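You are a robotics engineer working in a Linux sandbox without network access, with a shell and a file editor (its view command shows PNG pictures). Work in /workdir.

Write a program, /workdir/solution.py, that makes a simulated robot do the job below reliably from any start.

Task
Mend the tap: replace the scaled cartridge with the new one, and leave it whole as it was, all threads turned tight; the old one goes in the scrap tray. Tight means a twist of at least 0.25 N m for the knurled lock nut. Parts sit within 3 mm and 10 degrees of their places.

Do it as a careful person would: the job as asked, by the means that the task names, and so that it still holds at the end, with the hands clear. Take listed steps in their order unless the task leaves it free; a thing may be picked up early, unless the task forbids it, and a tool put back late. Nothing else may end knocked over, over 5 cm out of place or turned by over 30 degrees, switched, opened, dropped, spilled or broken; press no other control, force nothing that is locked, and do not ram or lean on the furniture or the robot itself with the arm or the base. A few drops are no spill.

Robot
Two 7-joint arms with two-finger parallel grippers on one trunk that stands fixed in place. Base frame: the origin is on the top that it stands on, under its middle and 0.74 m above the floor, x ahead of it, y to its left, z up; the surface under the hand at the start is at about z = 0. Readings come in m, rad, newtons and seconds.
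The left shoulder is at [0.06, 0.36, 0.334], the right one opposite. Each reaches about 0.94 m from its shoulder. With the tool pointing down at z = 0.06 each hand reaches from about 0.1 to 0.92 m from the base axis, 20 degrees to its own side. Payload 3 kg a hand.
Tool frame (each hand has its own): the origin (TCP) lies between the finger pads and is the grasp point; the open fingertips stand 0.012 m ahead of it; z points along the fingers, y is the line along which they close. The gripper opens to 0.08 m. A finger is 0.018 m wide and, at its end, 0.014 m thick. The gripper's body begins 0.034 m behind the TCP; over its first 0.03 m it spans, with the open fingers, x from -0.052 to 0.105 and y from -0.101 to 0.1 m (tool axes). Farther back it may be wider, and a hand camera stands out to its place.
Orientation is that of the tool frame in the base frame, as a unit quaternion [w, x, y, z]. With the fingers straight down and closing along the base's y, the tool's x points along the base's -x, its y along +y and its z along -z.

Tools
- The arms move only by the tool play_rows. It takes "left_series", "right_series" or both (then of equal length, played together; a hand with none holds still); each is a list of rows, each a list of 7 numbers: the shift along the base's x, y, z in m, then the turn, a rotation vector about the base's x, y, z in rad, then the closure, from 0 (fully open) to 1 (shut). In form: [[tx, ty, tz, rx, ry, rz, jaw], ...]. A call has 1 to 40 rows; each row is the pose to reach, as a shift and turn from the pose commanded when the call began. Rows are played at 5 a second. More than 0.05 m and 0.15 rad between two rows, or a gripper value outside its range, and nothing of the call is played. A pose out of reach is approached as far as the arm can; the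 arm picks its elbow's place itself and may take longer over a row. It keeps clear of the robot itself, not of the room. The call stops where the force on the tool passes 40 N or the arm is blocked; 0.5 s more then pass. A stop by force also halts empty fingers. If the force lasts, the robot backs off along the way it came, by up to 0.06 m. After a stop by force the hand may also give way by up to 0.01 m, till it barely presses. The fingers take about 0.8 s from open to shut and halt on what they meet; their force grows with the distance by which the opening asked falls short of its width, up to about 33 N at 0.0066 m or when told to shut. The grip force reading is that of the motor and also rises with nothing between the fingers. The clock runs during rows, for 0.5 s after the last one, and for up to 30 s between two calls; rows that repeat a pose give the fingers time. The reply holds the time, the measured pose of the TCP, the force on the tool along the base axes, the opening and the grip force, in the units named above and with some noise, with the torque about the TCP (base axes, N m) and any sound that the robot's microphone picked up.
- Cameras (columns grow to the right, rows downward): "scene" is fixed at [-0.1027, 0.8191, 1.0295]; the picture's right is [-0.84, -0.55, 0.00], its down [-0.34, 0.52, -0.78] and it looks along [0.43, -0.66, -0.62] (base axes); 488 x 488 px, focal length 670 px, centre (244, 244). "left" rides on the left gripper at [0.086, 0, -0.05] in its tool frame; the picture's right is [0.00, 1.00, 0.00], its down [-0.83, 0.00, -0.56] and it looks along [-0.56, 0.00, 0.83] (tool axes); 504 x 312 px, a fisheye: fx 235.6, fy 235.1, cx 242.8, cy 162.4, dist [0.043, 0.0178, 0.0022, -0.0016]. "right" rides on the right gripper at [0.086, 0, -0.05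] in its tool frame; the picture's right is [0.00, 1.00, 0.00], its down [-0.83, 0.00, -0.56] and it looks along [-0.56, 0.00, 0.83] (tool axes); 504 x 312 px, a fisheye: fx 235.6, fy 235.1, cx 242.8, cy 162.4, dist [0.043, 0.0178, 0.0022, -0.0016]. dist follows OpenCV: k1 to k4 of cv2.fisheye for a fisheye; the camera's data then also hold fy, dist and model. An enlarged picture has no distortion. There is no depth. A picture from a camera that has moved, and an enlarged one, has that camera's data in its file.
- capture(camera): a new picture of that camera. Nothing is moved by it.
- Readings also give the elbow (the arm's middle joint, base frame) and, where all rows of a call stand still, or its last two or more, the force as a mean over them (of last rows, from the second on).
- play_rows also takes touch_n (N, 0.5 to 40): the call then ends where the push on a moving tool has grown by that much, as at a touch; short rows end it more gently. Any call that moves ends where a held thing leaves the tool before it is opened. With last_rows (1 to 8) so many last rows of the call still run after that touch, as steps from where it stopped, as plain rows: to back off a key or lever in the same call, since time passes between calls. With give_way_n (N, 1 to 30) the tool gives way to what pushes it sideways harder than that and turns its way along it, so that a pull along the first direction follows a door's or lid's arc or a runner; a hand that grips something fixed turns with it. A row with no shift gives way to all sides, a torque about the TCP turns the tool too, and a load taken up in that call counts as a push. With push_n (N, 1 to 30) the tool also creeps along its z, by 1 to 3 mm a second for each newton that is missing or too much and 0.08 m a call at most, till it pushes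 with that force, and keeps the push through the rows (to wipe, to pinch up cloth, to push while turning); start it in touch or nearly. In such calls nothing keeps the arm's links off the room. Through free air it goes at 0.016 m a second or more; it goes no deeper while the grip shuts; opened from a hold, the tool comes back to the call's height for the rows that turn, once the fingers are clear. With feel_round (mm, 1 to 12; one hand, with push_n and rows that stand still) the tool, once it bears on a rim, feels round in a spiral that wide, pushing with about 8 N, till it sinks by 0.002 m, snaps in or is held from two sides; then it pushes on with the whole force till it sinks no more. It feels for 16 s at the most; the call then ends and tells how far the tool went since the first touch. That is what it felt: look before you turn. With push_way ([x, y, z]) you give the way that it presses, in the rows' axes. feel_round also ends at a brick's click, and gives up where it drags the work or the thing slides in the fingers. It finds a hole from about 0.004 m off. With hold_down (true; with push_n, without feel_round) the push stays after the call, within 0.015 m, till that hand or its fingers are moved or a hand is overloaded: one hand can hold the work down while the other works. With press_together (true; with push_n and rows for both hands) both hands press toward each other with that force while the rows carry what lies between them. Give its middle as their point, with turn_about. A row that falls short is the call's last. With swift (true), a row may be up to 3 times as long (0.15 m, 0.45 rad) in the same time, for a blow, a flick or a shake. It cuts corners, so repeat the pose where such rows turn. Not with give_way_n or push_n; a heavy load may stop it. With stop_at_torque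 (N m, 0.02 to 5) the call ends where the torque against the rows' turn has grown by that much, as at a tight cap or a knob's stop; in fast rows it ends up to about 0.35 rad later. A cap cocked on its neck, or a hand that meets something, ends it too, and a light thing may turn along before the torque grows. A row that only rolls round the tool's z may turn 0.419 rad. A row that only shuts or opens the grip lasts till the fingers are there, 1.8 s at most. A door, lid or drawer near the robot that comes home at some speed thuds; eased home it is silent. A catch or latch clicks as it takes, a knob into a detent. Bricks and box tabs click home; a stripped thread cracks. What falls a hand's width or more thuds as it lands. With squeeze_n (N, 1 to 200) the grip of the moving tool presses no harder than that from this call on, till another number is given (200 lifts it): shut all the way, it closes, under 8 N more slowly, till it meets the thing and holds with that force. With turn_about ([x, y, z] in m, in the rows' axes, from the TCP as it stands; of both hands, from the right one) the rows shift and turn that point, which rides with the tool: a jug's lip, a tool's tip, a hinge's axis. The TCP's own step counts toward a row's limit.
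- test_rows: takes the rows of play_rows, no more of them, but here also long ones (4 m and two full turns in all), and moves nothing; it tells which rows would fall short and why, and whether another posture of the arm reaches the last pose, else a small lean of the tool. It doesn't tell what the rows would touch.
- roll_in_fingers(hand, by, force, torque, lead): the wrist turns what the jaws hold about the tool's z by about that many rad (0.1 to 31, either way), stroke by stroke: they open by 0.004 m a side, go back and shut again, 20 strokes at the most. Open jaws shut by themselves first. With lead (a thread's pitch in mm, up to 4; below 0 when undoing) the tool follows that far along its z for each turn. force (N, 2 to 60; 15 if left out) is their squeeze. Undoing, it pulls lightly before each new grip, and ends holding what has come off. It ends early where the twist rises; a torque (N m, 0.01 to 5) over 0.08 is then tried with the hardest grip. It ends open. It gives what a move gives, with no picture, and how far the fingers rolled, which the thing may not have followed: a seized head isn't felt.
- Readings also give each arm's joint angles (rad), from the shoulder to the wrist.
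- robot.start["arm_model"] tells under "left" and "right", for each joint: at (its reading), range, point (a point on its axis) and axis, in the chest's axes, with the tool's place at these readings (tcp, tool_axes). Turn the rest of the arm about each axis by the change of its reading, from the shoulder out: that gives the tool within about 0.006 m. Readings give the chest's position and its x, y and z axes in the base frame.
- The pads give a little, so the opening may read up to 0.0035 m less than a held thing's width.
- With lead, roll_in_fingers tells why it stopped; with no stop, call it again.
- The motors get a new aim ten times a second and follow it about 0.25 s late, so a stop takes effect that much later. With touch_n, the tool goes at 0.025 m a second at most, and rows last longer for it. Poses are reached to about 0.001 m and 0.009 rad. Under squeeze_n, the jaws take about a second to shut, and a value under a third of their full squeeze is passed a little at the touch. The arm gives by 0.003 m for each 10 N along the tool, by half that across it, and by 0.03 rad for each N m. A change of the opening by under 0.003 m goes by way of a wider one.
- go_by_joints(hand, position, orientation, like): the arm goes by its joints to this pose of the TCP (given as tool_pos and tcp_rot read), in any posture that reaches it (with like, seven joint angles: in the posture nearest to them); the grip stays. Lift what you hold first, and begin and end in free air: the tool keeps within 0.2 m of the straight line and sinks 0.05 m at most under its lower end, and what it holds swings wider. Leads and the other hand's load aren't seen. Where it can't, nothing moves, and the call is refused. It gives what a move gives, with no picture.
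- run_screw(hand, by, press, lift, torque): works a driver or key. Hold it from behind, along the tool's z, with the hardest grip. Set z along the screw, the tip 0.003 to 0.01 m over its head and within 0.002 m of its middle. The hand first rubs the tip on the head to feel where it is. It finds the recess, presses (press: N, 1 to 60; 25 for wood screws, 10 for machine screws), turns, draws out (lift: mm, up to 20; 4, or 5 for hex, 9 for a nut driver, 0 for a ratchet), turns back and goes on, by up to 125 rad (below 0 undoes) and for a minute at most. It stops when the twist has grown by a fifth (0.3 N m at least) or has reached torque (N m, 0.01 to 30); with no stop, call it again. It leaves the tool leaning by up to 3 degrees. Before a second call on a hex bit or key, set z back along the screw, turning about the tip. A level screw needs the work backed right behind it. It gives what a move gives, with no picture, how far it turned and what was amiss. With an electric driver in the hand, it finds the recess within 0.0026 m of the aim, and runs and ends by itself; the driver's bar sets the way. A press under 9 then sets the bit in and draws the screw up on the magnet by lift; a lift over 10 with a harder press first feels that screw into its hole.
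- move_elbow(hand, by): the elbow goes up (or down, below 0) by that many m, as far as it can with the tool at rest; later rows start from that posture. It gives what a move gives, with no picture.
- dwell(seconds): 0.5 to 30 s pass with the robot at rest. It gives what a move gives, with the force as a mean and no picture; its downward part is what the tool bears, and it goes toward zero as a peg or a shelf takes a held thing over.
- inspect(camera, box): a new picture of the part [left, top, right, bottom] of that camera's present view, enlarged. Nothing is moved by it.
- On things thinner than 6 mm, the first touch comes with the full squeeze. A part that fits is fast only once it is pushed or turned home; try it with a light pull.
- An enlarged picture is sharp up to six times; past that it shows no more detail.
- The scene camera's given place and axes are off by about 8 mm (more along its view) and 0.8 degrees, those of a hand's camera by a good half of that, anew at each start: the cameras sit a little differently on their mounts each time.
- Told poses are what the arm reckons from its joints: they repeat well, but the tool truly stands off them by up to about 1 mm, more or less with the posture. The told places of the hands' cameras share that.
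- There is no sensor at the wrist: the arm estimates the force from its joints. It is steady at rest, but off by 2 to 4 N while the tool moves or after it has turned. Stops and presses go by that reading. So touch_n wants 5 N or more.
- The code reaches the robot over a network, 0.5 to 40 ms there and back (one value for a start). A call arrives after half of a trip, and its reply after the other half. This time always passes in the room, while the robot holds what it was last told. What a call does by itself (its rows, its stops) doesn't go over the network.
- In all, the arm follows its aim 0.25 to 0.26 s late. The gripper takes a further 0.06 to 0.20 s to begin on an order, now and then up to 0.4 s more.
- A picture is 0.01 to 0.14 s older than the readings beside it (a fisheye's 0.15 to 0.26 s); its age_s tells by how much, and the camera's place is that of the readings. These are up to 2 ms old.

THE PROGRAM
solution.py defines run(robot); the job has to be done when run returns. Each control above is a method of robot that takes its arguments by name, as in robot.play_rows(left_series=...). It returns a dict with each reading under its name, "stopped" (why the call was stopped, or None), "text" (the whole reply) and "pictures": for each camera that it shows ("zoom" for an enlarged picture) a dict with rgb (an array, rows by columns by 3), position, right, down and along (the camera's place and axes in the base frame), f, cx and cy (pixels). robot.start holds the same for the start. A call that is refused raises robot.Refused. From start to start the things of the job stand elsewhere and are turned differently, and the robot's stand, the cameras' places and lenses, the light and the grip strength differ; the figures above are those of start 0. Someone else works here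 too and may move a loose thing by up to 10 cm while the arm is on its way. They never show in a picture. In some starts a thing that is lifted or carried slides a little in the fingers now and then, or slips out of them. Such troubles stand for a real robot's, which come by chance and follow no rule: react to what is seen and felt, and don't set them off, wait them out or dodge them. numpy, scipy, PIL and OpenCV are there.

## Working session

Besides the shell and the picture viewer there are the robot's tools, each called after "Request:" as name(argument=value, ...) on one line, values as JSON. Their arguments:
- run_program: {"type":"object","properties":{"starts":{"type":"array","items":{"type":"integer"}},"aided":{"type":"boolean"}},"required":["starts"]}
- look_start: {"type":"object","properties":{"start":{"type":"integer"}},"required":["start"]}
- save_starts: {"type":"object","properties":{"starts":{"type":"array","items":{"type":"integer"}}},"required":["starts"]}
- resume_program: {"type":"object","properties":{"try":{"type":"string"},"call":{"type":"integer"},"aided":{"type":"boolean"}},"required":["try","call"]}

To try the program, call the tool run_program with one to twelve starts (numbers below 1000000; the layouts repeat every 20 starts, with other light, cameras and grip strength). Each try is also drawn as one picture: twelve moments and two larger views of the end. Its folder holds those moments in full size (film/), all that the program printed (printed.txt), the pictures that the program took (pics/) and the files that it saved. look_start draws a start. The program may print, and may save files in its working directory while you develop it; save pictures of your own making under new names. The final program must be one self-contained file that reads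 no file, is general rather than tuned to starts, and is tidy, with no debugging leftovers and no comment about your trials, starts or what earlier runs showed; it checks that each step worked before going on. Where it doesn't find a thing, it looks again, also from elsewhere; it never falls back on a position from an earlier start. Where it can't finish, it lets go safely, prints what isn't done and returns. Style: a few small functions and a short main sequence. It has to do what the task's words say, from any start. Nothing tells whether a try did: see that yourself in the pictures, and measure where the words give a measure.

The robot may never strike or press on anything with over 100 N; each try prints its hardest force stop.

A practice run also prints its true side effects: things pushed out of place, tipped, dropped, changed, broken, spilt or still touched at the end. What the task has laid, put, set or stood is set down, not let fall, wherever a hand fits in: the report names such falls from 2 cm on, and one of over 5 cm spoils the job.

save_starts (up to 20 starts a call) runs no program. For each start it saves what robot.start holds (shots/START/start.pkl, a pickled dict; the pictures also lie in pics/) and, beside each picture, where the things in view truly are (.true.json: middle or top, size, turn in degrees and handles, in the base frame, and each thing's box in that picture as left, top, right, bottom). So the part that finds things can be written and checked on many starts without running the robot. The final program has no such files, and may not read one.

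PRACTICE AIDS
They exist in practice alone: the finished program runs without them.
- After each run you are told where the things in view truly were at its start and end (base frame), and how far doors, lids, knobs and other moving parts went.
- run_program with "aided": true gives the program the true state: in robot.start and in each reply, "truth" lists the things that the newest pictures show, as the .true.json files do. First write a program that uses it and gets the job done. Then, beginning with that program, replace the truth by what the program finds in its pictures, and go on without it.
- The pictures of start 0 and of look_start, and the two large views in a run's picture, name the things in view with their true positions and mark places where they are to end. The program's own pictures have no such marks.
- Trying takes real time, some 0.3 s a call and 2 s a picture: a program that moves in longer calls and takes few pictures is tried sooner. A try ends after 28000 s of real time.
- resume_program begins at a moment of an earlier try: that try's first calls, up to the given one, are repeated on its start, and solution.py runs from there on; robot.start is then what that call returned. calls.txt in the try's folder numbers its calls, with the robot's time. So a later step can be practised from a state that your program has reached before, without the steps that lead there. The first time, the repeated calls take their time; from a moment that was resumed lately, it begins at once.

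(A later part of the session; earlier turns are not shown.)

```bash
cd /workdir && cat src/d_plan.py src/e_find.py
```

```text
# ---------------------------------------------------------------------------------- planning

LOW = 0.16          # a height at which a hand and its load clear the loose parts, wherever they are
HIGH = 0.42         # a height at which they clear everything on the table


def obstacles(ignored=None):
    return np.vstack([moved(thing.pose, thing.skin) for thing in THINGS if thing is not ignored])


def hand_boxes(*openings):
    """Boxes round the hand, with the fingers anywhere between these openings."""
    finger = FINGER + np.outer((min(openings), max(openings)), Y / 2)
    return np.vstack([BODY, finger, finger * (1, -1, 1)])


def gaps(boxes, points):
    """How far each point is from the boxes, each of which is given by two opposite corners."""
    return (abs(points[..., None, :] - boxes.mean(1)) - np.ptp(boxes, axis=1) / 2).max(-1).min(-1)


def gap(boxes, pose, points):
    """How far, up to 15 mm, the nearest point is from the boxes at this pose."""
    columns = inv(pose)[:3, :3] @ points.T + inv(pose)[:3, 3:]
    low, high = boxes.min((0, 1))[:, None] - 15 * MM, boxes.max((0, 1))[:, None] + 15 * MM
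    return gaps(boxes, columns.T[((low < columns) & (columns < high)).all(0)]).min(initial=15 * MM)


def headroom(boxes, poses):
    """How high above the table the boxes are at these poses."""
    up = poses[..., 2, :3]
    return poses[..., 2, 3] + (up @ boxes.mean(1).T - abs(up) @ np.ptp(boxes, axis=1).T / 2).min(-1)


def intrusion(hand, pose, points):
    """How far the table and these points reach into a margin round the hand and its load."""
    bodies = [(hand_boxes(hand.opening), pose)]
    if hand.load:
        bodies.append((hand.load.box[None], pose @ inv(hand.grasp)))
    return max(0, 12 * MM - min(min(gap(boxes, at, points), headroom(boxes, at)) for boxes, at in bodies))


def over_tap(pose):
    return frame((TAP.pose - pose)[:3, 3] * (1, 1, 0)) @ pose


def routes(start, goal):
    """Ways up and across to above the goal, from low to high: turning on the way, or else over the tap."""
    for height in [*np.arange(min(LOW, max(start[2, 3], goal[2, 3])), HIGH, 0.02), HIGH]:
        first, last = no_lower(start, height), no_lower(goal, height)
        yield first, last
        yield first, over_tap(first), over_tap(last), last


def travel(hand, goal):
    """Go to the goal by the first clear route, or else by the least obstructed one."""
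    points, best, least = obstacles(hand.load), None, np.inf
    for route in routes(hand.pose, goal):
        cost = norm([intrusion(hand, pose, points) for pose in hand.path(route, 0.02, 0.2)], 4)
        if cost < least:
            best, least = route, cost - 1 * MM
        if least < 0:
            break
    if not hand.go(*best, goal, step=0.025 if hand.load else 0.04):
        raise Failed(hand.reply['stopped'])


def grasps(part):
    """The ways to hold the part as it lies, each as a cost, a hold and the hand's pose in the part's frame."""
    for rank, hold in enumerate(part.holds):
        boxes, spins = hand_boxes((hold.width + 4) * MM), range(0, 360, 90 if hold.on == 'flats' else 15)
        turns = grid(spins, [0], (-90, 90)) if hold.on == 'ends' else grid(spins, range(-180, 180, 10), [0])
        for centre in (frame(hold.height * MM * Z, *turn) for turn in np.radians(turns)):
            lean = tilt_of(part.pose @ centre)
            for aside in (-7, -4, 0, 4, 7) if lean < 1.1 else ():
                grasp = centre @ frame((aside * MM, 0, hold.back * MM))
                if gap(boxes, grasp, part.skin) > 1 * MM:
                    cost = rank + lean + aside ** 2 / 32 + 0.1 * abs(grasp[0, 1]) * bool(part.alike)
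                    yield cost + count_like(part.pose @ grasp, part.tried) / 2, hold, grasp


def strain(hand, boxes, poses):
    """How awkward these poses are: infinitely so where the arm's joints or the table don't allow them."""
    possible = (abs(wrap(yaw_of(poses) - hand.middle_yaw(poses))) < SWING) & (abs(hand.stretch(poses) - 0.445) < 0.25)
    possible &= (tilt_of(poses) < 1.3) & (headroom(boxes, poses) > 1 * MM)
    return np.where(possible, tilt_of(poses) ** 2 + 0.03 * abs(yaw_of(poses)), np.inf)


def cramp(boxes, pose, points):
    """A cost for how near the boxes get to the points as they come into this pose, from above or from behind."""
    if norm(points[points[:, 0] > 0.21] - moved(pose, WRIST), axis=1).min() < WRIST_ROOM:
        return np.inf
    room = np.inf
    for up, back in MM * np.array([(0, 0), (8, 0), (20, 0), (40, 0), (0, 20), (0, 50), (40, 50)]):
        room = min(room, gap(boxes, raised(backed(pose, back), up), points))
        if room < 0:
            return np.inf
    return np.interp(room / MM, (0, 3, 8), (2, 0.15, 0))


def ranked(hand, part, targets, ways):
    """These ways to hold the part, the most promising first, each with its cost for each of the targets.

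    Targets are preferred that are upright (else with their top toward the robot), low, and like the first.
    """
    dislike = (4 + 0.3 * targets[:, 0, 2]) * tilt_of(targets) ** 2 + 50 * part.middles(targets)[:, 2]
    dislike += 0.06 * norm(targets - targets[0], axis=(1, 2))
    dislike -= dislike.min()  #dbg
    options = []
    for cost, hold, grasp in ways:
        boxes = hand_boxes(hold.width * MM, hold.opening)
        cost += strain(hand, boxes, part.pose @ grasp)
        if cost < np.inf:
            options.append((cost + dislike + strain(hand, boxes, targets @ grasp), boxes, hold, grasp))
    return sorted(options, key=lambda option: option[0].min())


def plan(hand, part, targets, ways):
    """The least awkward way to hold the part, and target to take it to, that leaves the hand room at both ends."""
    def allowed(pose):
        if len(refused) > 30 or count_like(pose, refused):
            return False
        here, entry = no_lower(hand.pose, LOW), no_lower(backed(pose, 0.05), LOW)
        possible = hand.can_reach(here, over_tap(here), over_tap(entry), entry, backed(pose, 0.05), pose)
        if not possible:
            refused.append(pose)
        return possible

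    points, refused, best, least = obstacles(part), [], None, np.inf
    for costs, boxes, hold, grasp in ranked(hand, part, np.array(targets), ways):
        if costs.min() >= least:
            break
        start = part.pose @ grasp
        costs += cramp(boxes, start, points)
        for index in (index for index in costs.argsort()[:24] if costs[index] < least):
            end = targets[index] @ grasp
            cost = costs[index] + cramp(boxes, end, points)
            if cost < least and allowed(start) and allowed(end):
                best, least = (hold, grasp, targets[index]), cost - 0.03
                plan.info = min(gap(boxes, p, points) for p in (start, end)), cost  #dbg
    return best


def turned(pose, count=12):
    """The pose as it is, and then turned farther and farther round its own axis."""
    return [pose @ frame(yaw=turn) for turn in sorted(wrap(np.arange(count) * 2 * np.pi / count), key=abs)]


def distance_across(points, places):
    return cKDTree(points[:, :2]).query(places[..., :2])[0]


def free_spot(hand, part):
    """A spot of the table that is near the tap, easy to reach and leaves the hand room."""
    spots = grid(np.arange(0.2, 0.51, 0.02), np.arange(-0.44, 0.45, 0.02), [0])
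    points = np.vstack([obstacles(part), moved(TRAY.pose, OLD.skin)])
    room = distance_across(points, spots) - norm(part.skin[:, :2], axis=1).max()
    stretch = abs(hand.reach(spots) - 0.53)
    lacks = (0.07 if is_upright(part) else 0.12) - room, (0.15 - distance_across(ROOM.skin, spots)) / 2, 2 * (stretch - 0.19)
    cost = 400 * (np.maximum(lacks, 0) ** 2).sum(0) + stretch + norm(spots - TAP.pose[:3, 3], axis=1)
    for spot in spots[cost.argsort()]:
        if gap(BODY, frame(spot + 0.012 * Z), points) > 0.012:
            return spot
    raise Failed('there is no room on the table')


def parking_places(hand, part):
    """Upright poses at a free spot; for a fallen part also those from which it drops upright, and lying ones."""
    poses = turned(frame(free_spot(hand, part), yaw_of(part.pose)))
    if not is_upright(part):
        rights_itself = 0.65 * np.arctan2(part.solids[0].radius, part.middle[2])
        tips = [tip for tilt in (rights_itself, 1.57, 1.75, np.pi) for tip in turned(frame(pitch=tilt), 24)]
        poses += [pose @ raised(tip, -moved(tip, part.skin)[:, 2].min()) for pose in poses for tip in tips]
    return poses


def tray_places(hand):
    spots = moved(TRAY.pose, grid(np.arange(-30, 31, 5) * MM, np.arange(-20, 21, 5) * MM, [TRAY_FLOOR]))
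    merit = np.minimum(distance_across(obstacles(OLD), spots), 0.035) - 0.1 * norm(spots - TRAY.place, axis=1)
    merit += np.minimum(hand.reach(spots), 0.32) + np.minimum(distance_across(ROOM.skin, spots), 0.07)
    return turned(frame(spots[merit.argmax()]))


def seat_of(part):
    return raised(TAP.pose, part.seat)


def seats(part):
    """The ways in which the part may rest on the tap: the nut also sits loose on its thread."""
    rises = [0, THREAD_TURNS * THREAD_PITCH] if part is NUT else [0]
    return [pose for rise in rises for pose in turned(raised(seat_of(part), rise), part.alike or 1)]


def is_on_tap(part):
    return norm((part.pose - TAP.pose)[:2, 3]) < 0.02 and part.place[2] > 0.07


def is_upright(part):
    return tilt_of(part.pose) < 0.2


# ----------------------------------------------------------------------------------- finding

GLIMPSED = 0.13     # the least score for a partly hidden thing right where it should be
LIKELY = 0.2        # the least score of a match that is believed
CERTAIN = 0.27      # the score at which a search ends


def best_of(fits):
    return max(fits, key=lambda pose_and_score: pose_and_score[1])


def withdraw(hand):
    hand.go(no_lower(hand.pose, HIGH), frame((0.33, 0.62 * hand.sign, HIGH)))


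def set_tap(pose):
    TAP.pose, TAP.seen = pose, True
    for part in (OLD, *STACK):
        part.pose, part.seen = seat_of(part), True


def survey(hands):
    """Find the tap, the tray, the new cartridge and the clutter roughly, from high up."""
    views, found = [], {TAP: [], TRAY: [], NEW: []}
    for x in (0.42, 0.35, 0.28):
        for hand in hands:
            for y in (0.26, 0.05):
                hand.go(frame((x, y * hand.sign, HIGH), 0, STRAIGHT_DOWN))
                view = hand.look(moved(hand.pose @ CAMERA, 0.41 * Z), 0.33)
                views.append(view)
                for thing, fits in found.items():
                    fits.append(fit(thing, guesses(thing, [view], view.pose[:3, 3], 0.35, STANDING), [view], SLIDE, 8 * MM))
            withdraw(hand)
        best = {thing: best_of(fits) for thing, fits in found.items()}
        if min(score for _, score in best.values()) > LIKELY:
            set_tap(best[TAP][0])
            TRAY.pose, NEW.pose = best[TRAY][0], best[NEW][0]
            ROOM.skin = np.vstack([ROOM.skin, find_clutter(views)])
            return
    raise Failed('the tap, the tray and the new cartridge were not all found')


def calibrate(hand):
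    """Sight the lever's two dots from many sides to learn the tap's exact pose and how the camera sits on the hand."""
    def misses(unknown):
        camera, dots = CAMERA @ frame(unknown[4:7], *unknown[7:]), moved(frame(unknown[:3], unknown[3]), DOTS)
        seen = np.array([moved(inv(pose @ camera), dots) for pose in poses])
        return np.r_[np.ravel(seen[..., :2] - seen[..., 2:] * rays), 0.3 * unknown[2], 0.03 * unknown[4:7], 0.01 * unknown[7:]] / MM

    poses, rays, start = [], [], np.r_[TAP.pose[:3, 3], yaw_of(TAP.pose), np.zeros(6)]
    for x, y, z, turn, pitch in [(0, 0, 0.3, 0, 0), (0, 0, 0.2, 0, 0), (0, 0, 0.2, 1, 0), (0, 0, 0.2, 2, 0),
                                 (0, 0, 0.18, 1.6, 0), (0, 0.05, 0.19, 0, 0), (0, -0.05, 0.19, 0, 0),
                                 (0.05, 0, 0.19, 0, 0), (0, 0, 0.19, 0, 0.4), (0, 0, 0.17, 0, 0)]:
        hand.go(frame(TAP.pose[:3, 3] + (x, y, z), -hand.sign * turn * np.pi / 2, pitch))
        dots = moved(TAP.pose, DOTS)
        view = hand.look(dots.mean(0), 0.03 if poses else 0.05)
        poses.append(hand.pose)
        rays.append((find_dots(view, dots) - view.centre) / view.f)
        rough = least_squares(misses, start, x_scale=MM, loss='soft_l1', f_scale=0.2)
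        solved = least_squares(misses, rough.x, x_scale=MM, loss='cauchy', f_scale=0.3)
        set_tap(frame((*solved.x[:2], 0), solved.x[3]))
    print('CAL', solved.x.round(4), norm(solved.fun[:40].reshape(-1, 4), axis=1).round(2))  #dbg
    if np.median(abs(solved.fun)) > 0.3:
        raise Failed('the dots on the lever were not seen clearly')
    hand.camera = CAMERA @ frame(solved.x[4:7], *solved.x[7:])


def hover(hand, eye, pitch=STRAIGHT_DOWN):
    """Bring the camera to this place, or as near to it as the arm's reach and the things below allow."""
    hand.opening, points = OPEN, obstacles()
    goal = frame((np.clip(eye[0], 0.12, TAP.pose[0, 3] + 0.1), *eye[1:]), 0, pitch) @ frame(-CAMERA[:3, 3])
    reach = hand.reach(goal[:3, 3])
    goal[:2, 3] = hand.shoulder + (goal[:2, 3] - hand.shoulder) * np.clip(reach, 0.3, 0.66) / reach
    shifts = grid([0], hand.sign * np.arange(0, 0.11, 0.05), np.arange(0, max(HIGH - goal[2, 3], 0) + 0.02, 0.02))
    goals = [frame(shift) @ goal for shift in shifts]
    travel(hand, min(goals, key=lambda pose: intrusion(hand, pose, points) + intrusion(hand, raised(pose, -0.03), points)))


def confirm(hand, thing):
    """Look whether the thing is about where it should be; correct its pose and return by how much."""
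    view = hand.look(thing.place, thing.radius + 0.015)
    pose, score = fit(thing, thing.pose, [view], SLIDE)
    shift = norm((pose - thing.pose)[:3, 3])
    thing.seen = score > (GLIMPSED if shift < 1.2 * MM else LIKELY)
    DBG('confirm', thing, pose, score, [view])  #dbg
    if thing.seen:
        thing.pose = pose
    return shift


def examine(hand, thing, place):
    """Look at this place from three sides for the thing, however it lies; its likeliest pose there, and the score."""
    for _ in range(2):
        views = []
        for aside in ((0.02, 0.09), (-0.09, 0), (0.02, -0.09)):
            hover(hand, place + (*aside, 0.2), 0.4)
            views.append(hand.look(place, thing.radius + 0.045))
        pose, score = pose_in(views, thing, place)
        DBG('examine', thing, pose, score, views, place)  #dbg
        off_centre, place = norm(thing.middles(pose) - place), thing.middles(pose)
        if score < LIKELY or off_centre < 0.04:
            break
    return pose, score


def is_possible(thing, poses):
    """Whether the thing may be at these poses: not inside the tap, nor where another part is."""
    middles = thing.middles(poses)
    others = [other for other in (TAP, *PARTS) if other.seen and other is not thing]
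    room = np.min([gaps(other.boxes, moved(inv(other.pose), middles)) for other in others], 0)
    return (room > 0.2 * np.ptp(thing.box, axis=0).min()) | (middles[..., 2] > thing.seat + thing.middle[2] - 6 * MM)


def pose_in(views, thing, place):
    """The pose near this place that fits the views best, and its score; a plain upright one is preferred."""
    def best(free, *starts):
        starts = np.vstack(starts)
        pose, _ = fit(thing, starts[is_possible(thing, starts)], views, free)
        pose, score = best_of(fit(thing, turned(way_up, 72 if thing.alike else 1), views, free, 2 * MM)
                              for way_up in (pose, thing.flipped(pose))[:1 if thing in REVERSIBLE else 2])
        return raised(pose, -moved(pose, thing.skin)[:, 2].min(initial=0)), score * is_possible(thing, pose)

    for view in views:
        for fixture in {TAP, TRAY} - {thing}:
            view.rub_out(fixture)
    upright, score = best(SLIDE, seats(thing), guesses(thing, views, place, 0.05, STANDING))
    fits = [(upright, 1.2 * score)]
    if thing is not TRAY:
        fits += [best(ANYHOW, guesses(thing, views, place, 0.05, FALLEN)),
                 best(ANYHOW, seats(thing), [upright], guesses(thing, views, place, 0.05, TUMBLED, obstacles(thing)))]
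    print('   kinds', np.round([f[1] for f in fits], 2), end='')  #dbg
    pose, score = best_of(fits)
    if thing in REVERSIBLE and tilt_of(pose) > 2:
        pose = thing.flipped(pose)
    return pose, score


def spot(hand, thing, centre):
    """Look from above at the free table round this centre; the place of what is most like the thing, and its score."""
    hover(hand, (centre[0] + 0.08, centre[1], 0.42))
    view = hand.look(centre, 0.2)
    poses = np.vstack([guesses(thing, [view], centre, 0.2, turns) for turns in (STANDING, FALLEN)])
    free = distance_across(obstacles(thing), thing.middles(poses)) > 8 * MM
    pose, score = fit(thing, poses[free], [view], SLIDE, 6 * MM)
    DBG('wide', thing, pose, score, [view])  #dbg
    return thing.middles(pose), score


def likely_places(hand, thing):
    """Where to look for a lost thing: where it was, on its seat, wherever something like it shows, round the tap."""
    last, doubtful = thing.place, []
    yield last * (1, 1, 0.8)
    if last[2] > 0.07:
        yield thing.middles(seat_of(thing))
    tiles = sorted(grid((0.17, 0.4), (-0.45, -0.15, 0.15, 0.45), [0]), key=lambda tile: norm(tile - last))
    for centre in [last * (1, 1, 0), *tiles]:
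        place, score = spot(hand, thing, centre)
        if score > CERTAIN:
            yield place
        else:
            doubtful.append((score, place))
    yield from moved(TAP.pose, grid((-0.05, 0.05), (-0.05, 0.05), [0.02]))
    yield from [place for _, place in sorted(doubtful, key=lambda sighting: -sighting[0])[:3]]


def search(hand, thing):
    """Find a thing that is not where it was."""
    pose, score = None, LIKELY
    for place in likely_places(hand, thing):
        pose, score = best_of([(pose, score), examine(hand, thing, place)])
        if score > CERTAIN:
            break
    if pose is None:
        raise Failed(f'the {thing.name} was not found')
    thing.pose, thing.seen = pose, True


def check_table(hand):
    """See that every loose thing is still in its place, and find those that are not."""
    loose = [thing for thing in (TRAY, *PARTS) if thing.seen and not is_on_tap(thing)]
    if loose:
        hover(hand, (0.3, np.mean([thing.place[1] for thing in loose]), 0.42))
    for thing in loose:
        confirm(hand, thing)
    for thing in (thing for thing in loose if not thing.seen):
        hover(hand, (*thing.place[:2], 0.42))
        confirm(hand, thing)
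    for thing in (thing for thing in (TRAY, *PARTS) if not thing.seen):
        search(hand, thing)
```

```bash
cd /workdir && cat src/f_job.py
```

```text
# ---------------------------------------------------------------------------------- handling

SLOW = 1.5 * MM     # a row's length where parts meet
NUT_GRIP = 0.11     # the TCP's height while it turns the nut, with the palm just over the stem
NUT_SWING = 2.5     # how far the wrist turns to either side of its middle with the nut
TWIST = 0.32        # N m


def height_above(part, pose):
    """By how much the part has to rise from this pose to be over all that stands in or by it."""
    points, skin = obstacles(part), moved(pose, part.skin)
    return points[distance_across(skin, points) < 12 * MM, 2].max(initial=skin[:, 2].min()) - skin[:, 2].min()


def approach(hand, part, grasp):
    """Bring the open fingers round the part, once it's seen to lie still."""
    for _ in range(3):
        travel(hand, backed(part.pose @ grasp, 0.05))
        shift = confirm(hand, part)
        if shift < 2 * MM or not part.seen:
            break
    if shift > 2 * MM or not part.seen:
        raise Failed('it is not where it was')
    hand.go_exactly(backed(part.pose @ grasp, 0.04))
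    if not hand.go(part.pose @ grasp, step=2 * SLOW, touch_n=8):
        raise Failed('the hand met something on the way down')
    hand.go_exactly(part.pose @ grasp)


def lift(hand, part):
    """Draw the held part slowly up till it's free; if it stands under something, out from under that first."""
    points, skin, way = obstacles(part), moved(part.pose, part.skin), [raised(hand.pose, 3 * MM)]
    over = points[(distance_across(skin, points) < 5 * MM) & (points[:, 2] > part.place[2])]
    if len(over) and not is_on_tap(part):
        away = (part.place - over.mean(0)) * (1, 1, 0)
        way.append(frame(0.012 * away / norm(away)) @ way[0])
    if not hand.go(*way, raised(way[-1], height_above(part, part.pose) + 0.01), step=2 * SLOW):
        hand.load = None
        raise Failed(hand.reply['stopped'])


def pick(hand, part, hold, grasp):
    hand.opening = hold.opening
    part.tried.append(part.pose @ grasp)
    approach(hand, part, grasp)
    grasp = inv(part.pose) @ hand.pose
    centred = grasp @ frame(Y * moved(inv(grasp), hold.height * MM * Z))
    hand.grip(SHUT)
    if not hand.spans(hold):
        raise Failed('the fingers did not close on it')
    hand.load, hand.hold, hand.grasp, part.tried = part, hold, centred, []
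    lift(hand, part)


def check_grip(hand):
    """See whether the part has slid or turned in the fingers, and allow for that."""
    part = hand.load
    view = hand.look(moved(hand.pose @ inv(hand.grasp), part.middle), part.radius + 0.015)
    part.pose = hand.pose @ inv(hand.grasp)
    if not hand.spans(hand.hold):
        raise Failed('it is no longer in the fingers')
    slips = [frame(-z * Z, 0, pitch) for z, pitch in grid(np.arange(0, 9, 2) * MM, np.arange(-0.4, 0.41, 0.1))]
    pose, score = fit(part, hand.pose @ slips @ inv(hand.grasp), [view], ANYHOW, 2 * MM)
    DBG('in hand', part, pose, score, [view])  #dbg
    slip = inv(hand.pose) @ pose @ hand.grasp
    shift, turn = slip[:3, 3] * (1, 0, 1), Rotation.from_matrix(slip[:3, :3]).as_euler('ZYX') * (hand.hold.on == 'round', 1, 0)
    if score > LIKELY:
        hand.grasp = hand.grasp @ inv(frame(shift * (abs(shift) / MM > (4, 0, 2)), *turn * (abs(turn) > 0.045)))


def put(hand, target):
    """Lower the held part to the target till it bears there, and let go."""
    part, entry = hand.load, height_above(hand.load, target) + 8 * MM
    on_tap = target[2, 3] > 0.06
    travel(hand, raised(target @ hand.grasp, entry + 0.01))
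    check_grip(hand)
    goal = target @ hand.grasp
    hand.go_exactly(raised(goal, entry))
    for _ in range(3):
        hand.go(raised(goal, -8 * MM), step=SLOW, touch_n=(25 if part is DOME else 10) if on_tap else 6)
        print('   put', part.name, ((hand.pose - goal)[:3, 3] / MM).round(1), hand.read('wrist_force'))  #dbg
        if not hand.spans(hand.hold):
            raise Failed('it is no longer in the fingers')
        if (hand.pose - goal)[2, 3] < 4 * MM:
            hand.grip(hand.hold.opening)
            hand.load, part.pose = None, target
            return
        if not on_tap:
            ROOM.skin = np.vstack([ROOM.skin, target[:3, 3]])
            raise Failed('something is in its way')
        hand.play([hand.pose] * 6, push_n=10, feel_round=3, push_way=[0, 0, -1])
    raise Failed('it did not go all the way down')


def step_back(hand, part):
    """Take the open hand off the part and see that it stays, or, if it was set down askew, how it has settled."""
    hand.go(backed(hand.pose, 0.05), step=0.01)
    if not is_upright(part):
        search(hand, part)
    elif confirm(hand, part) > 2.5 * MM and is_on_tap(part) or not part.seen:
        raise Failed('it did not stay where it was put')


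def carry(hand, part, targets):
    """Take the part to one of the targets, if there is a way to."""
    chosen = plan(hand, part, targets, grasps(part))
    if chosen:
        hold, grasp, target = chosen
        print('PLAN', part.name, hold.height, hold.on, 'to tilt %.0f' % np.degrees(tilt_of(target)), *[np.r_[p[:3, 3], hand.coordinates(p)[3:]].round(3) for p in (part.pose @ grasp, target @ grasp)], 'room %.1f cost %.2f' % (plan.info[0] / MM, plan.info[1]))  #dbg
        pick(hand, part, hold, grasp)
        put(hand, target)
        step_back(hand, part)
    return bool(chosen)


def park(hand, part):
    if not carry(hand, part, parking_places(hand, part)):
        raise Failed('there is no way to grip it')


def deliver(hand, part, targets):
    """Take the part to one of the targets; stand it somewhere handier first if it lies or stands awkwardly."""
    for _ in range(4):
        if is_upright(part) and carry(hand, part, targets):
            return
        park(hand, part)
    raise Failed('there is no way to take it to its place')


def grip_nut(hand, yaw, squeeze):
    """Take hold of the nut with the wrist this far from the middle of its range."""
    hand.grip(NUT.holds[0].opening + 4 * MM)
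    goal = frame(TAP.pose[:3, 3] + NUT_GRIP * Z, hand.middle_yaw(TAP.pose) + yaw)
    hand.go(goal, turn=0.3, swift=True)
    hand.go_exactly(goal)
    hand.grip(SHUT, squeeze)
    if not hand.spans(NUT.holds[0]):
        raise Failed('the fingers did not close on it')
    return goal


def run_nut(hand, turns, squeeze):
    """Run the nut along its thread, stroke by stroke; anticlockwise undoes it."""
    strokes = int(np.ceil(abs(turns) * np.pi / NUT_SWING))
    stroke = frame(THREAD_PITCH * turns / strokes * Z, 2 * np.pi * turns / strokes)
    for _ in range(strokes):
        start = grip_nut(hand, -NUT_SWING * np.sign(turns), squeeze)
        if not hand.go(start @ stroke, turn=0.22, swift=True):
            raise Failed(hand.reply['stopped'])


def twist_reached(hand):
    """Turn the nut on, with the fingers closing in line with the arm, where the wrist is steadiest."""
    grip_nut(hand, 0.7 - 0.8 * hand.sign, FIRM)
    hand.reply = hand.robot.roll_in_fingers(hand=hand.side, by=3, force=25, torque=TWIST, lead=THREAD_PITCH / MM)
    print('   twist', TRUE(NUT))  #dbg
    return 'torque asked for' in (hand.reply['stopped'] or '')


def let_go(hand):
    """Get the hand free and clear; set down what it still holds."""
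    hand.rest()
    part = hand.load
    if part:
        part.pose = hand.pose @ inv(hand.grasp)
    if part and hand.spans(hand.hold):
        lift(hand, part)
        part.pose = hand.pose @ inv(hand.grasp)
        chosen = plan(hand, part, parking_places(hand, part), [(0, hand.hold, hand.grasp)])
        if not chosen:
            raise Failed('there is nowhere to set it down')
        put(hand, chosen[2])
    elif hand.opening == SHUT and hand.read('width') > 3 * MM:
        hand.grip(hand.read('width') + 0.01)
    hand.load = None
    if hand.pose[2, 3] < 0.25:
        hand.go(backed(hand.pose, 0.05), step=0.01)


# --------------------------------------------------------------------------------------- job

def approach_nut(hand):
    hand.opening = OPEN
    approach(hand, NUT, inv(NUT.pose) @ frame((*NUT.pose[:2, 3], NUT_GRIP)))


def leave_nut(hand, turns_out):
    hand.grip(OPEN)
    NUT.pose = raised(seat_of(NUT), turns_out * THREAD_PITCH)
    step_back(hand, NUT)


def off_seat(part):
    return norm((part.pose - seat_of(part))[:3, 3])


def take_off(hand, part):
    if part is NUT and off_seat(NUT) < 8 * MM:
        approach_nut(hand)
        run_nut(hand, 0.25, FIRM)
        run_nut(hand, THREAD_TURNS + 0.75, LIGHT)
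        leave_nut(hand, THREAD_TURNS)
    if is_on_tap(part):
        park(hand, part)


def scrap(hand, part):
    deliver(hand, part, tray_places(hand))


def check_scrapped(hand, part):
    if gaps(TRAY.boxes, moved(inv(TRAY.pose), part.place * (1, 1, 0) + 0.015 * Z)) > 0:
        scrap(hand, part)


def put_on(hand, part):
    seat = raised(seat_of(part), THREAD_TURNS * THREAD_PITCH * (part is NUT))
    deliver(hand, part, turned(seat, part.alike or 12))


def tighten(hand, nut):
    approach_nut(hand)
    if off_seat(nut) > 3 * MM:
        run_nut(hand, 0.25 - THREAD_TURNS, LIGHT)
    tight = any(twist_reached(hand) and twist_reached(hand) for _ in range(6))
    leave_nut(hand, 0)
    if not tight:
        raise Failed('it did not get tight')


def awkwardness(hand):
    """How far the work is from the middle of this hand's reach; the tap counts most."""
    return max(abs(hand.reach(thing.pose[:3, 3]) - 0.53) + 0.1 * (thing is TAP) for thing in (TAP, TRAY, NEW))


def persist(hand, step, part):
    """Do the step; after a mishap, look how things lie and do it again."""
    for attempt in range(9):
        try:
            print('STEP', step.__name__, part.name, hand.robot.n, hand.reply['time_s'])  #dbg
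            if attempt:
                let_go(hand)
            check_table(hand)
            return step(hand, part)
        except Failed as mishap:
            print(f'{part.name}: {mishap}')
            part.seen = False
    raise Failed(f'gave up on the {part.name}')


def run(robot):
    hands = [Hand(robot, side) for side in ('left', 'right')]
    steps = [*((take_off, part) for part in STACK[::-1]), (scrap, OLD),
             *((put_on, part) for part in (NEW, WASHER, NUT)), (tighten, NUT),
             *((put_on, part) for part in (RING, DOME, ADAPTER, LEVER)), (check_scrapped, OLD)]
    try:
        for hand in hands:
            withdraw(hand)
        survey(hands)
        hand = min(hands, key=awkwardness)
        calibrate(hand)
        while steps:
            persist(hand, *steps[0])
            del steps[0]
    except (Failed, robot.Refused) as reason:
        print(f'Stopped: {reason}. Not done:', ', '.join(f'{step.__name__} {part.name}' for step, part in steps))
    for hand in hands:
        with suppress(Failed):
            let_go(hand)
        withdraw(hand)
```

```bash
cd /workdir && ls runs/046_start122 | head -20; grep -n "roll_in_fingers" runs/046_start122/calls.txt | cut -c1-260; grep -n "twist\|STEP tighten" runs/046_start122/log.txt | cut -c1-200; cat tools/res.py; cat dbg.py
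```

```text
__pycache__
calls.txt
film
film.png
fit_0055.pkl
fit_0064.pkl
fit_0069.pkl
fit_0081.pkl
fit_0089.pkl
fit_0092.pkl
fit_0093.pkl
fit_0094.pkl
fit_0099.pkl
fit_0111.pkl
fit_0117.pkl
fit_0120.pkl
fit_0121.pkl
fit_0122.pkl
fit_0123.pkl
fit_0128.pkl
496:496 665.6 s roll_in_fingers
501:501 677.5 s roll_in_fingers
506:506 693.4 s roll_in_fingers
513:513 704.8 s roll_in_fingers
520:520 716.3 s roll_in_fingers
527:527 728.2 s roll_in_fingers
566:566 793.5 s roll_in_fingers
573:573 814.7 s roll_in_fingers
578:578 833.5 s roll_in_fingers
585:585 866.1 s roll_in_fingers
127:STEP tighten knurled lock nut 443 588.1
137:   twist ([0.375, 0.1, 0.093], -25.0, 0)
139:   twist ([0.375, 0.1, 0.093], -32.0, 0)
141:   twist ([0.375, 0.1, 0.093], -38.0, 0)
143:   twist ([0.375, 0.1, 0.093], -38.0, 0)
145:   twist ([0.375, 0.1, 0.093], -38.0, 0)
148:   twist ([0.375, 0.1, 0.093], -39.0, 0)
151:STEP tighten knurled lock nut 531 732.0
160:   !! 566 ['fingers rolled: 2.112', 'strokes: 3', 'stopped: the twist at the wrist rose to the torque asked for']
161:   twist ([0.375, 0.1, 0.093], -39.0, 0)
163:   twist ([0.375, 0.1, 0.093], -39.0, 0)
164:   !! 578 ['fingers rolled: 0.524', 'strokes: 2', 'stopped: the twist at the wrist rose to the torque asked for']
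165:   twist ([0.375, 0.1, 0.093], -39.0, 0)
166:   !! 585 ['fingers rolled: 1.728', 'strokes: 4', 'stopped: the twist at the wrist rose to the torque asked for']
167:   twist ([0.375, 0.1, 0.093], -41.0, 0)
"resume helper: rebuild state from a fit pickle"
import pickle,glob,re,numpy as np
def state(M,robot,run,call,side):
    run='/workdir/runs/'+run
    f=[f for f in sorted(glob.glob(run+'/fit_*.pkl')) if int(f[-8:-4])<=call][-1];d=pickle.load(open(f,'rb'))
    for t in M.THINGS: t.pose=d['poses'][t.name];t.seen=True
    M.ROOM.skin=d['room'].astype(float)
    import json;from PIL import Image
    pics=robot.start.setdefault('pictures',{})
    for sd in('left','right'):
        j=json.load(open(run+'/pics/000_%s.json'%sd));j['rgb']=np.array(Image.open(run+'/pics/000_%s.png'%sd));pics[sd]=j
    hand=M.Hand(robot,side);x=np.array(re.search(r'CAL \[(.*?)\]',open(run+'/log.txt').read()).group(1).split(),float)
    hand.camera=M.CAMERA@M.frame(x[4:7],*x[7:]);hand.white=d['views'][0][2];hand.opening=float(hand.read('width'))
    return hand
"""dev harness: runs main.py with truth logging; saves every fit's views as fit_NNN.pkl"""
import sys,pickle,numpy as np,time,shutil,importlib.util,os
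from spy import logged
def go(robot,fn=None):
    shutil.copy('/workdir/main.py','prog.py');sys.path.insert(0,os.getcwd());import prog as M
    def job(spy):
        init=M.View.__init__
        def vinit(s,picture,pose,white,distance): init(s,picture,pose,white,distance);s.args=(picture,pose,white,distance)
        M.View.__init__=vinit
        def TRUE(t):
            q=spy.T.get(t.name);return q and (q['centre'],q['yaw']+90,q['tilt'])
        def DBG(tag,t,pose,score,views,place=None):
            q=spy.T.get(t.name);mid=M.moved(pose,t.middle);d=(pose-t.pose)[:3,3]*1000
            e='' if not q else 'err %s yaw %.0f tilt %d'%(((mid-q['centre'])*1000).round(1),np.degrees(M.wrap(M.yaw_of(pose)-np.radians(q['yaw']+90*(t is not M.TRAY)),2*np.pi/(t.alike or 1))),q['tilt'])
            print('  %d %s %s %.2f shift %s yaw %.1f tilt %.1f | %s'%(spy.n,tag,t.name,score,d.round(1),np.degrees(M.wrap(M.yaw_of(pose)-M.yaw_of(t.pose))),np.degrees(M.tilt_of(pose)),e))
            pickle.dump(dict(tag=tag,name=t.name,pose=pose,score=score,views=[v.args for v in views],place=place,truth=dict(spy.T),poses={x.name:x.pose for x in M.THINGS},room=M.ROOM.skin.astype('f4'),read={a:b for a,b in spy.read.items() if a not in('pictures','truth','text','arm_model')}),open('fit_%04d.pkl'%spy.n,'wb'))
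        M.DBG,M.TRUE=DBG,TRUE
        (fn or (lambda M,r:M.run(r)))(M,spy)
    logged(job,robot,False)
```

```bash
cd /workdir && python tools/ok.py 046; python tools/ok.py 045; cat tools/ok.py; cat spy.py
```

```text
046_start117 ok ['-9.0', '-9.0']; 046_start118 ok ['-3.0', '-10.0']; 046_start119 ok ['-10.0', '-12.0']; 046_start120 ok ['-10.0', '-11.0', '-11.0', '-13.0']; 046_start121 ok ['-10.0', '-12.0']; 046_start122 ok ['-25.0', '-32.0', '-38.0', '-38.0', '-38.0', '-39.0', '-39.0', '-39.0', '-39.0', '-41.0']; 046_start123 ok ['-1.0', '-3.0']; 046_start124 ok ['-14.0', '-12.0']; 046_start125 ok ['-11.0', '-9.0']; 046_start126 ok ['-33.0', '-33.0', '-34.0']; 045_start108 ok ['-14.0', '-14.0']; 045_start109 ok ['-9.0', '-13.0']; 045_start110 ok ['-3.0', '-13.0']; 045_start111 ok ['-10.0', '-11.0']; 045_start112 ok ['-1.0', '-6.0']; 045_start113 ok ['2.0', '-9.0']; 045_start114 ok ['-2.0', '-9.0']; 045_start115 ok ['-3.0', '-5.0']; 045_start116 ok ['-9.0', '-11.0']; "ok.py run: judge logged runs by their FINAL line"
import sys,glob,re
for f in sorted(glob.glob(f'/workdir/runs/{sys.argv[1]}*/log.txt')):
    t=open(f).read();F=eval(re.search(r'^FINAL (.*)',t,re.M)[1]);bad=[]
    for n,z in {'new cartridge':.102,'thrust ring':.102,'knurled lock nut':.093,'heat limit ring':.114,'dome cover':.1,'stem adapter':.132,'tap lever':.14,'scaled cartridge':.041}.items():
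        if n not in F or abs(F[n][0][2]-z)>.0015 or F[n][2]>7: bad.append((n,F.get(n)))
    print(f[14:-8],'ok' if not bad and 'Stopped:' not in t and 'Traceback' not in t else bad or 'STOPPED',re.findall(r'twist .*, ([-0-9.]+), ',t),end='; ')
"""dev wrapper: logs truth changes, stores pictures with truth + readings"""
import numpy as np, pickle, os, time
from scipy.spatial.transform import Rotation as Rot
SKIP=('tool box','tool box lid','scrap')
class Spy:
    def __init__(s,robot,save=True):
        s.robot=robot;s.cost={};s.t0=time.time();s.start=robot.start;s.Refused=robot.Refused;s.n=0;s.T={};s.read=robot.start;s.tag='';s.rel={};s.save=save;s.shots=[];s.rest={}
        s.note(robot.start,'start')
    def note(s,r,name):
        if 'left_tool_pos' in r: s.read=r
        ex=[l for l in r['text'].split('\n') if not l.startswith(('left_','right_','chest','time_s','stops so','taken')) and 'joints allow' not in l and 'every row is' not in l and 'f, cx' not in l and 'as much as was asked' not in l]
        if ex and not os.environ.get('Q'): print('   !!',s.n,ex)
        for t in r.get('truth') or []:
            n=t['name']
            if (n=='thrust ring' and 0.04<max(s.read['left_width']*(s.read['left_gripper_force']>8),s.read['right_width']*(s.read['right_gripper_force']>8))) or n in SKIP or 'centre' not in t or 'yaw' not in t: continue
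            s.T[n]=t;c=np.array(t['centre'])
            held=None
            for d in('left','right'):
                p=np.array(s.read[d+'_tool_pos'])
                if s.read[d+'_gripper_force']>8 and s.read[d+'_width']>0.003 and np.linalg.norm(p-c)<0.06: held=d
            old=s.rest.get(n);s.rest.setdefault(n,t)
            moved=old is not None and (np.abs(c-old['centre']).max()>0.0025 or abs((t['yaw']-old['yaw']+180)%360-180)>6 or abs(t['tilt']-old['tilt'])>3)
            if held:
                R=Rot.from_quat(s.read[held+'_tcp_rot'],scalar_first=True);yaw=(R*Rot.from_quat([0,1,0,0]).inv()).as_euler('ZYX',degrees=True)[0]
                rel=np.r_[R.inv().apply(c-s.read[held+'_tool_pos'])*1000,(t['yaw']+90-yaw+180)%360-180,t['tilt']]
                if n in s.rel and moved:
                    d=rel-s.rel[n];d[3]=(d[3]+180)%360-180
                    if np.abs(d[:3]).max()>1.6 or (abs(d[3])>2.5 and 'nut' not in n) or abs(d[4])>1.5: print('   ~~',s.n,s.read['time_s'],n,'in hand',s.rel[n].round(1),'->',rel.round(1),'at',t['centre']);s.rel[n]=rel
                elif n not in s.rel or not s.T[n].get('m'): s.rel[n]=rel
            else:
                was=s.rel.pop(n,None)
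                if moved: print('   **',s.n,s.read['time_s'],n,'LOST' if was is not None else 'MOVED',old['centre'],old['yaw'],'->',t['centre'],t['yaw'],'tilt',t['tilt'])
            if moved: s.rest[n]=t
        if s.save and name!='start':
            for k,p in r.get('pictures',{}).items():
                pickle.dump(dict(pic=p,tag=s.tag,truth=dict(s.T),read={a:b for a,b in s.read.items() if a not in('pictures','truth','text','arm_model')}),open('shot_%03d.pkl'%s.n,'wb'))
    def __getattr__(s,name):
        def f(**k):
            if s.n>1700 or time.time()-s.t0>3300: raise SystemError('cap')
            t=time.time();r=getattr(s.robot,name)(**k);c=s.cost.setdefault(name,[0,0]);c[0]+=1;c[1]+=time.time()-t;s.n+=1;s.note(r,name);return r
        return f
np.set_printoptions(suppress=True,linewidth=200)

def logged(fn,robot,save=True):
    import contextlib,traceback
    with open('log.txt','w',buffering=1) as f, contextlib.redirect_stdout(f):
        spy=Spy(robot,save)
        try: fn(spy)
        except Exception: traceback.print_exc(file=f)
        print('TIME',round(time.time()-spy.t0),{k:(a,round(b)) for k,(a,b) in spy.cost.items()})
        print('FINAL',{n:(t['centre'],t['yaw'],t['tilt']) for n,t in spy.T.items()})
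```

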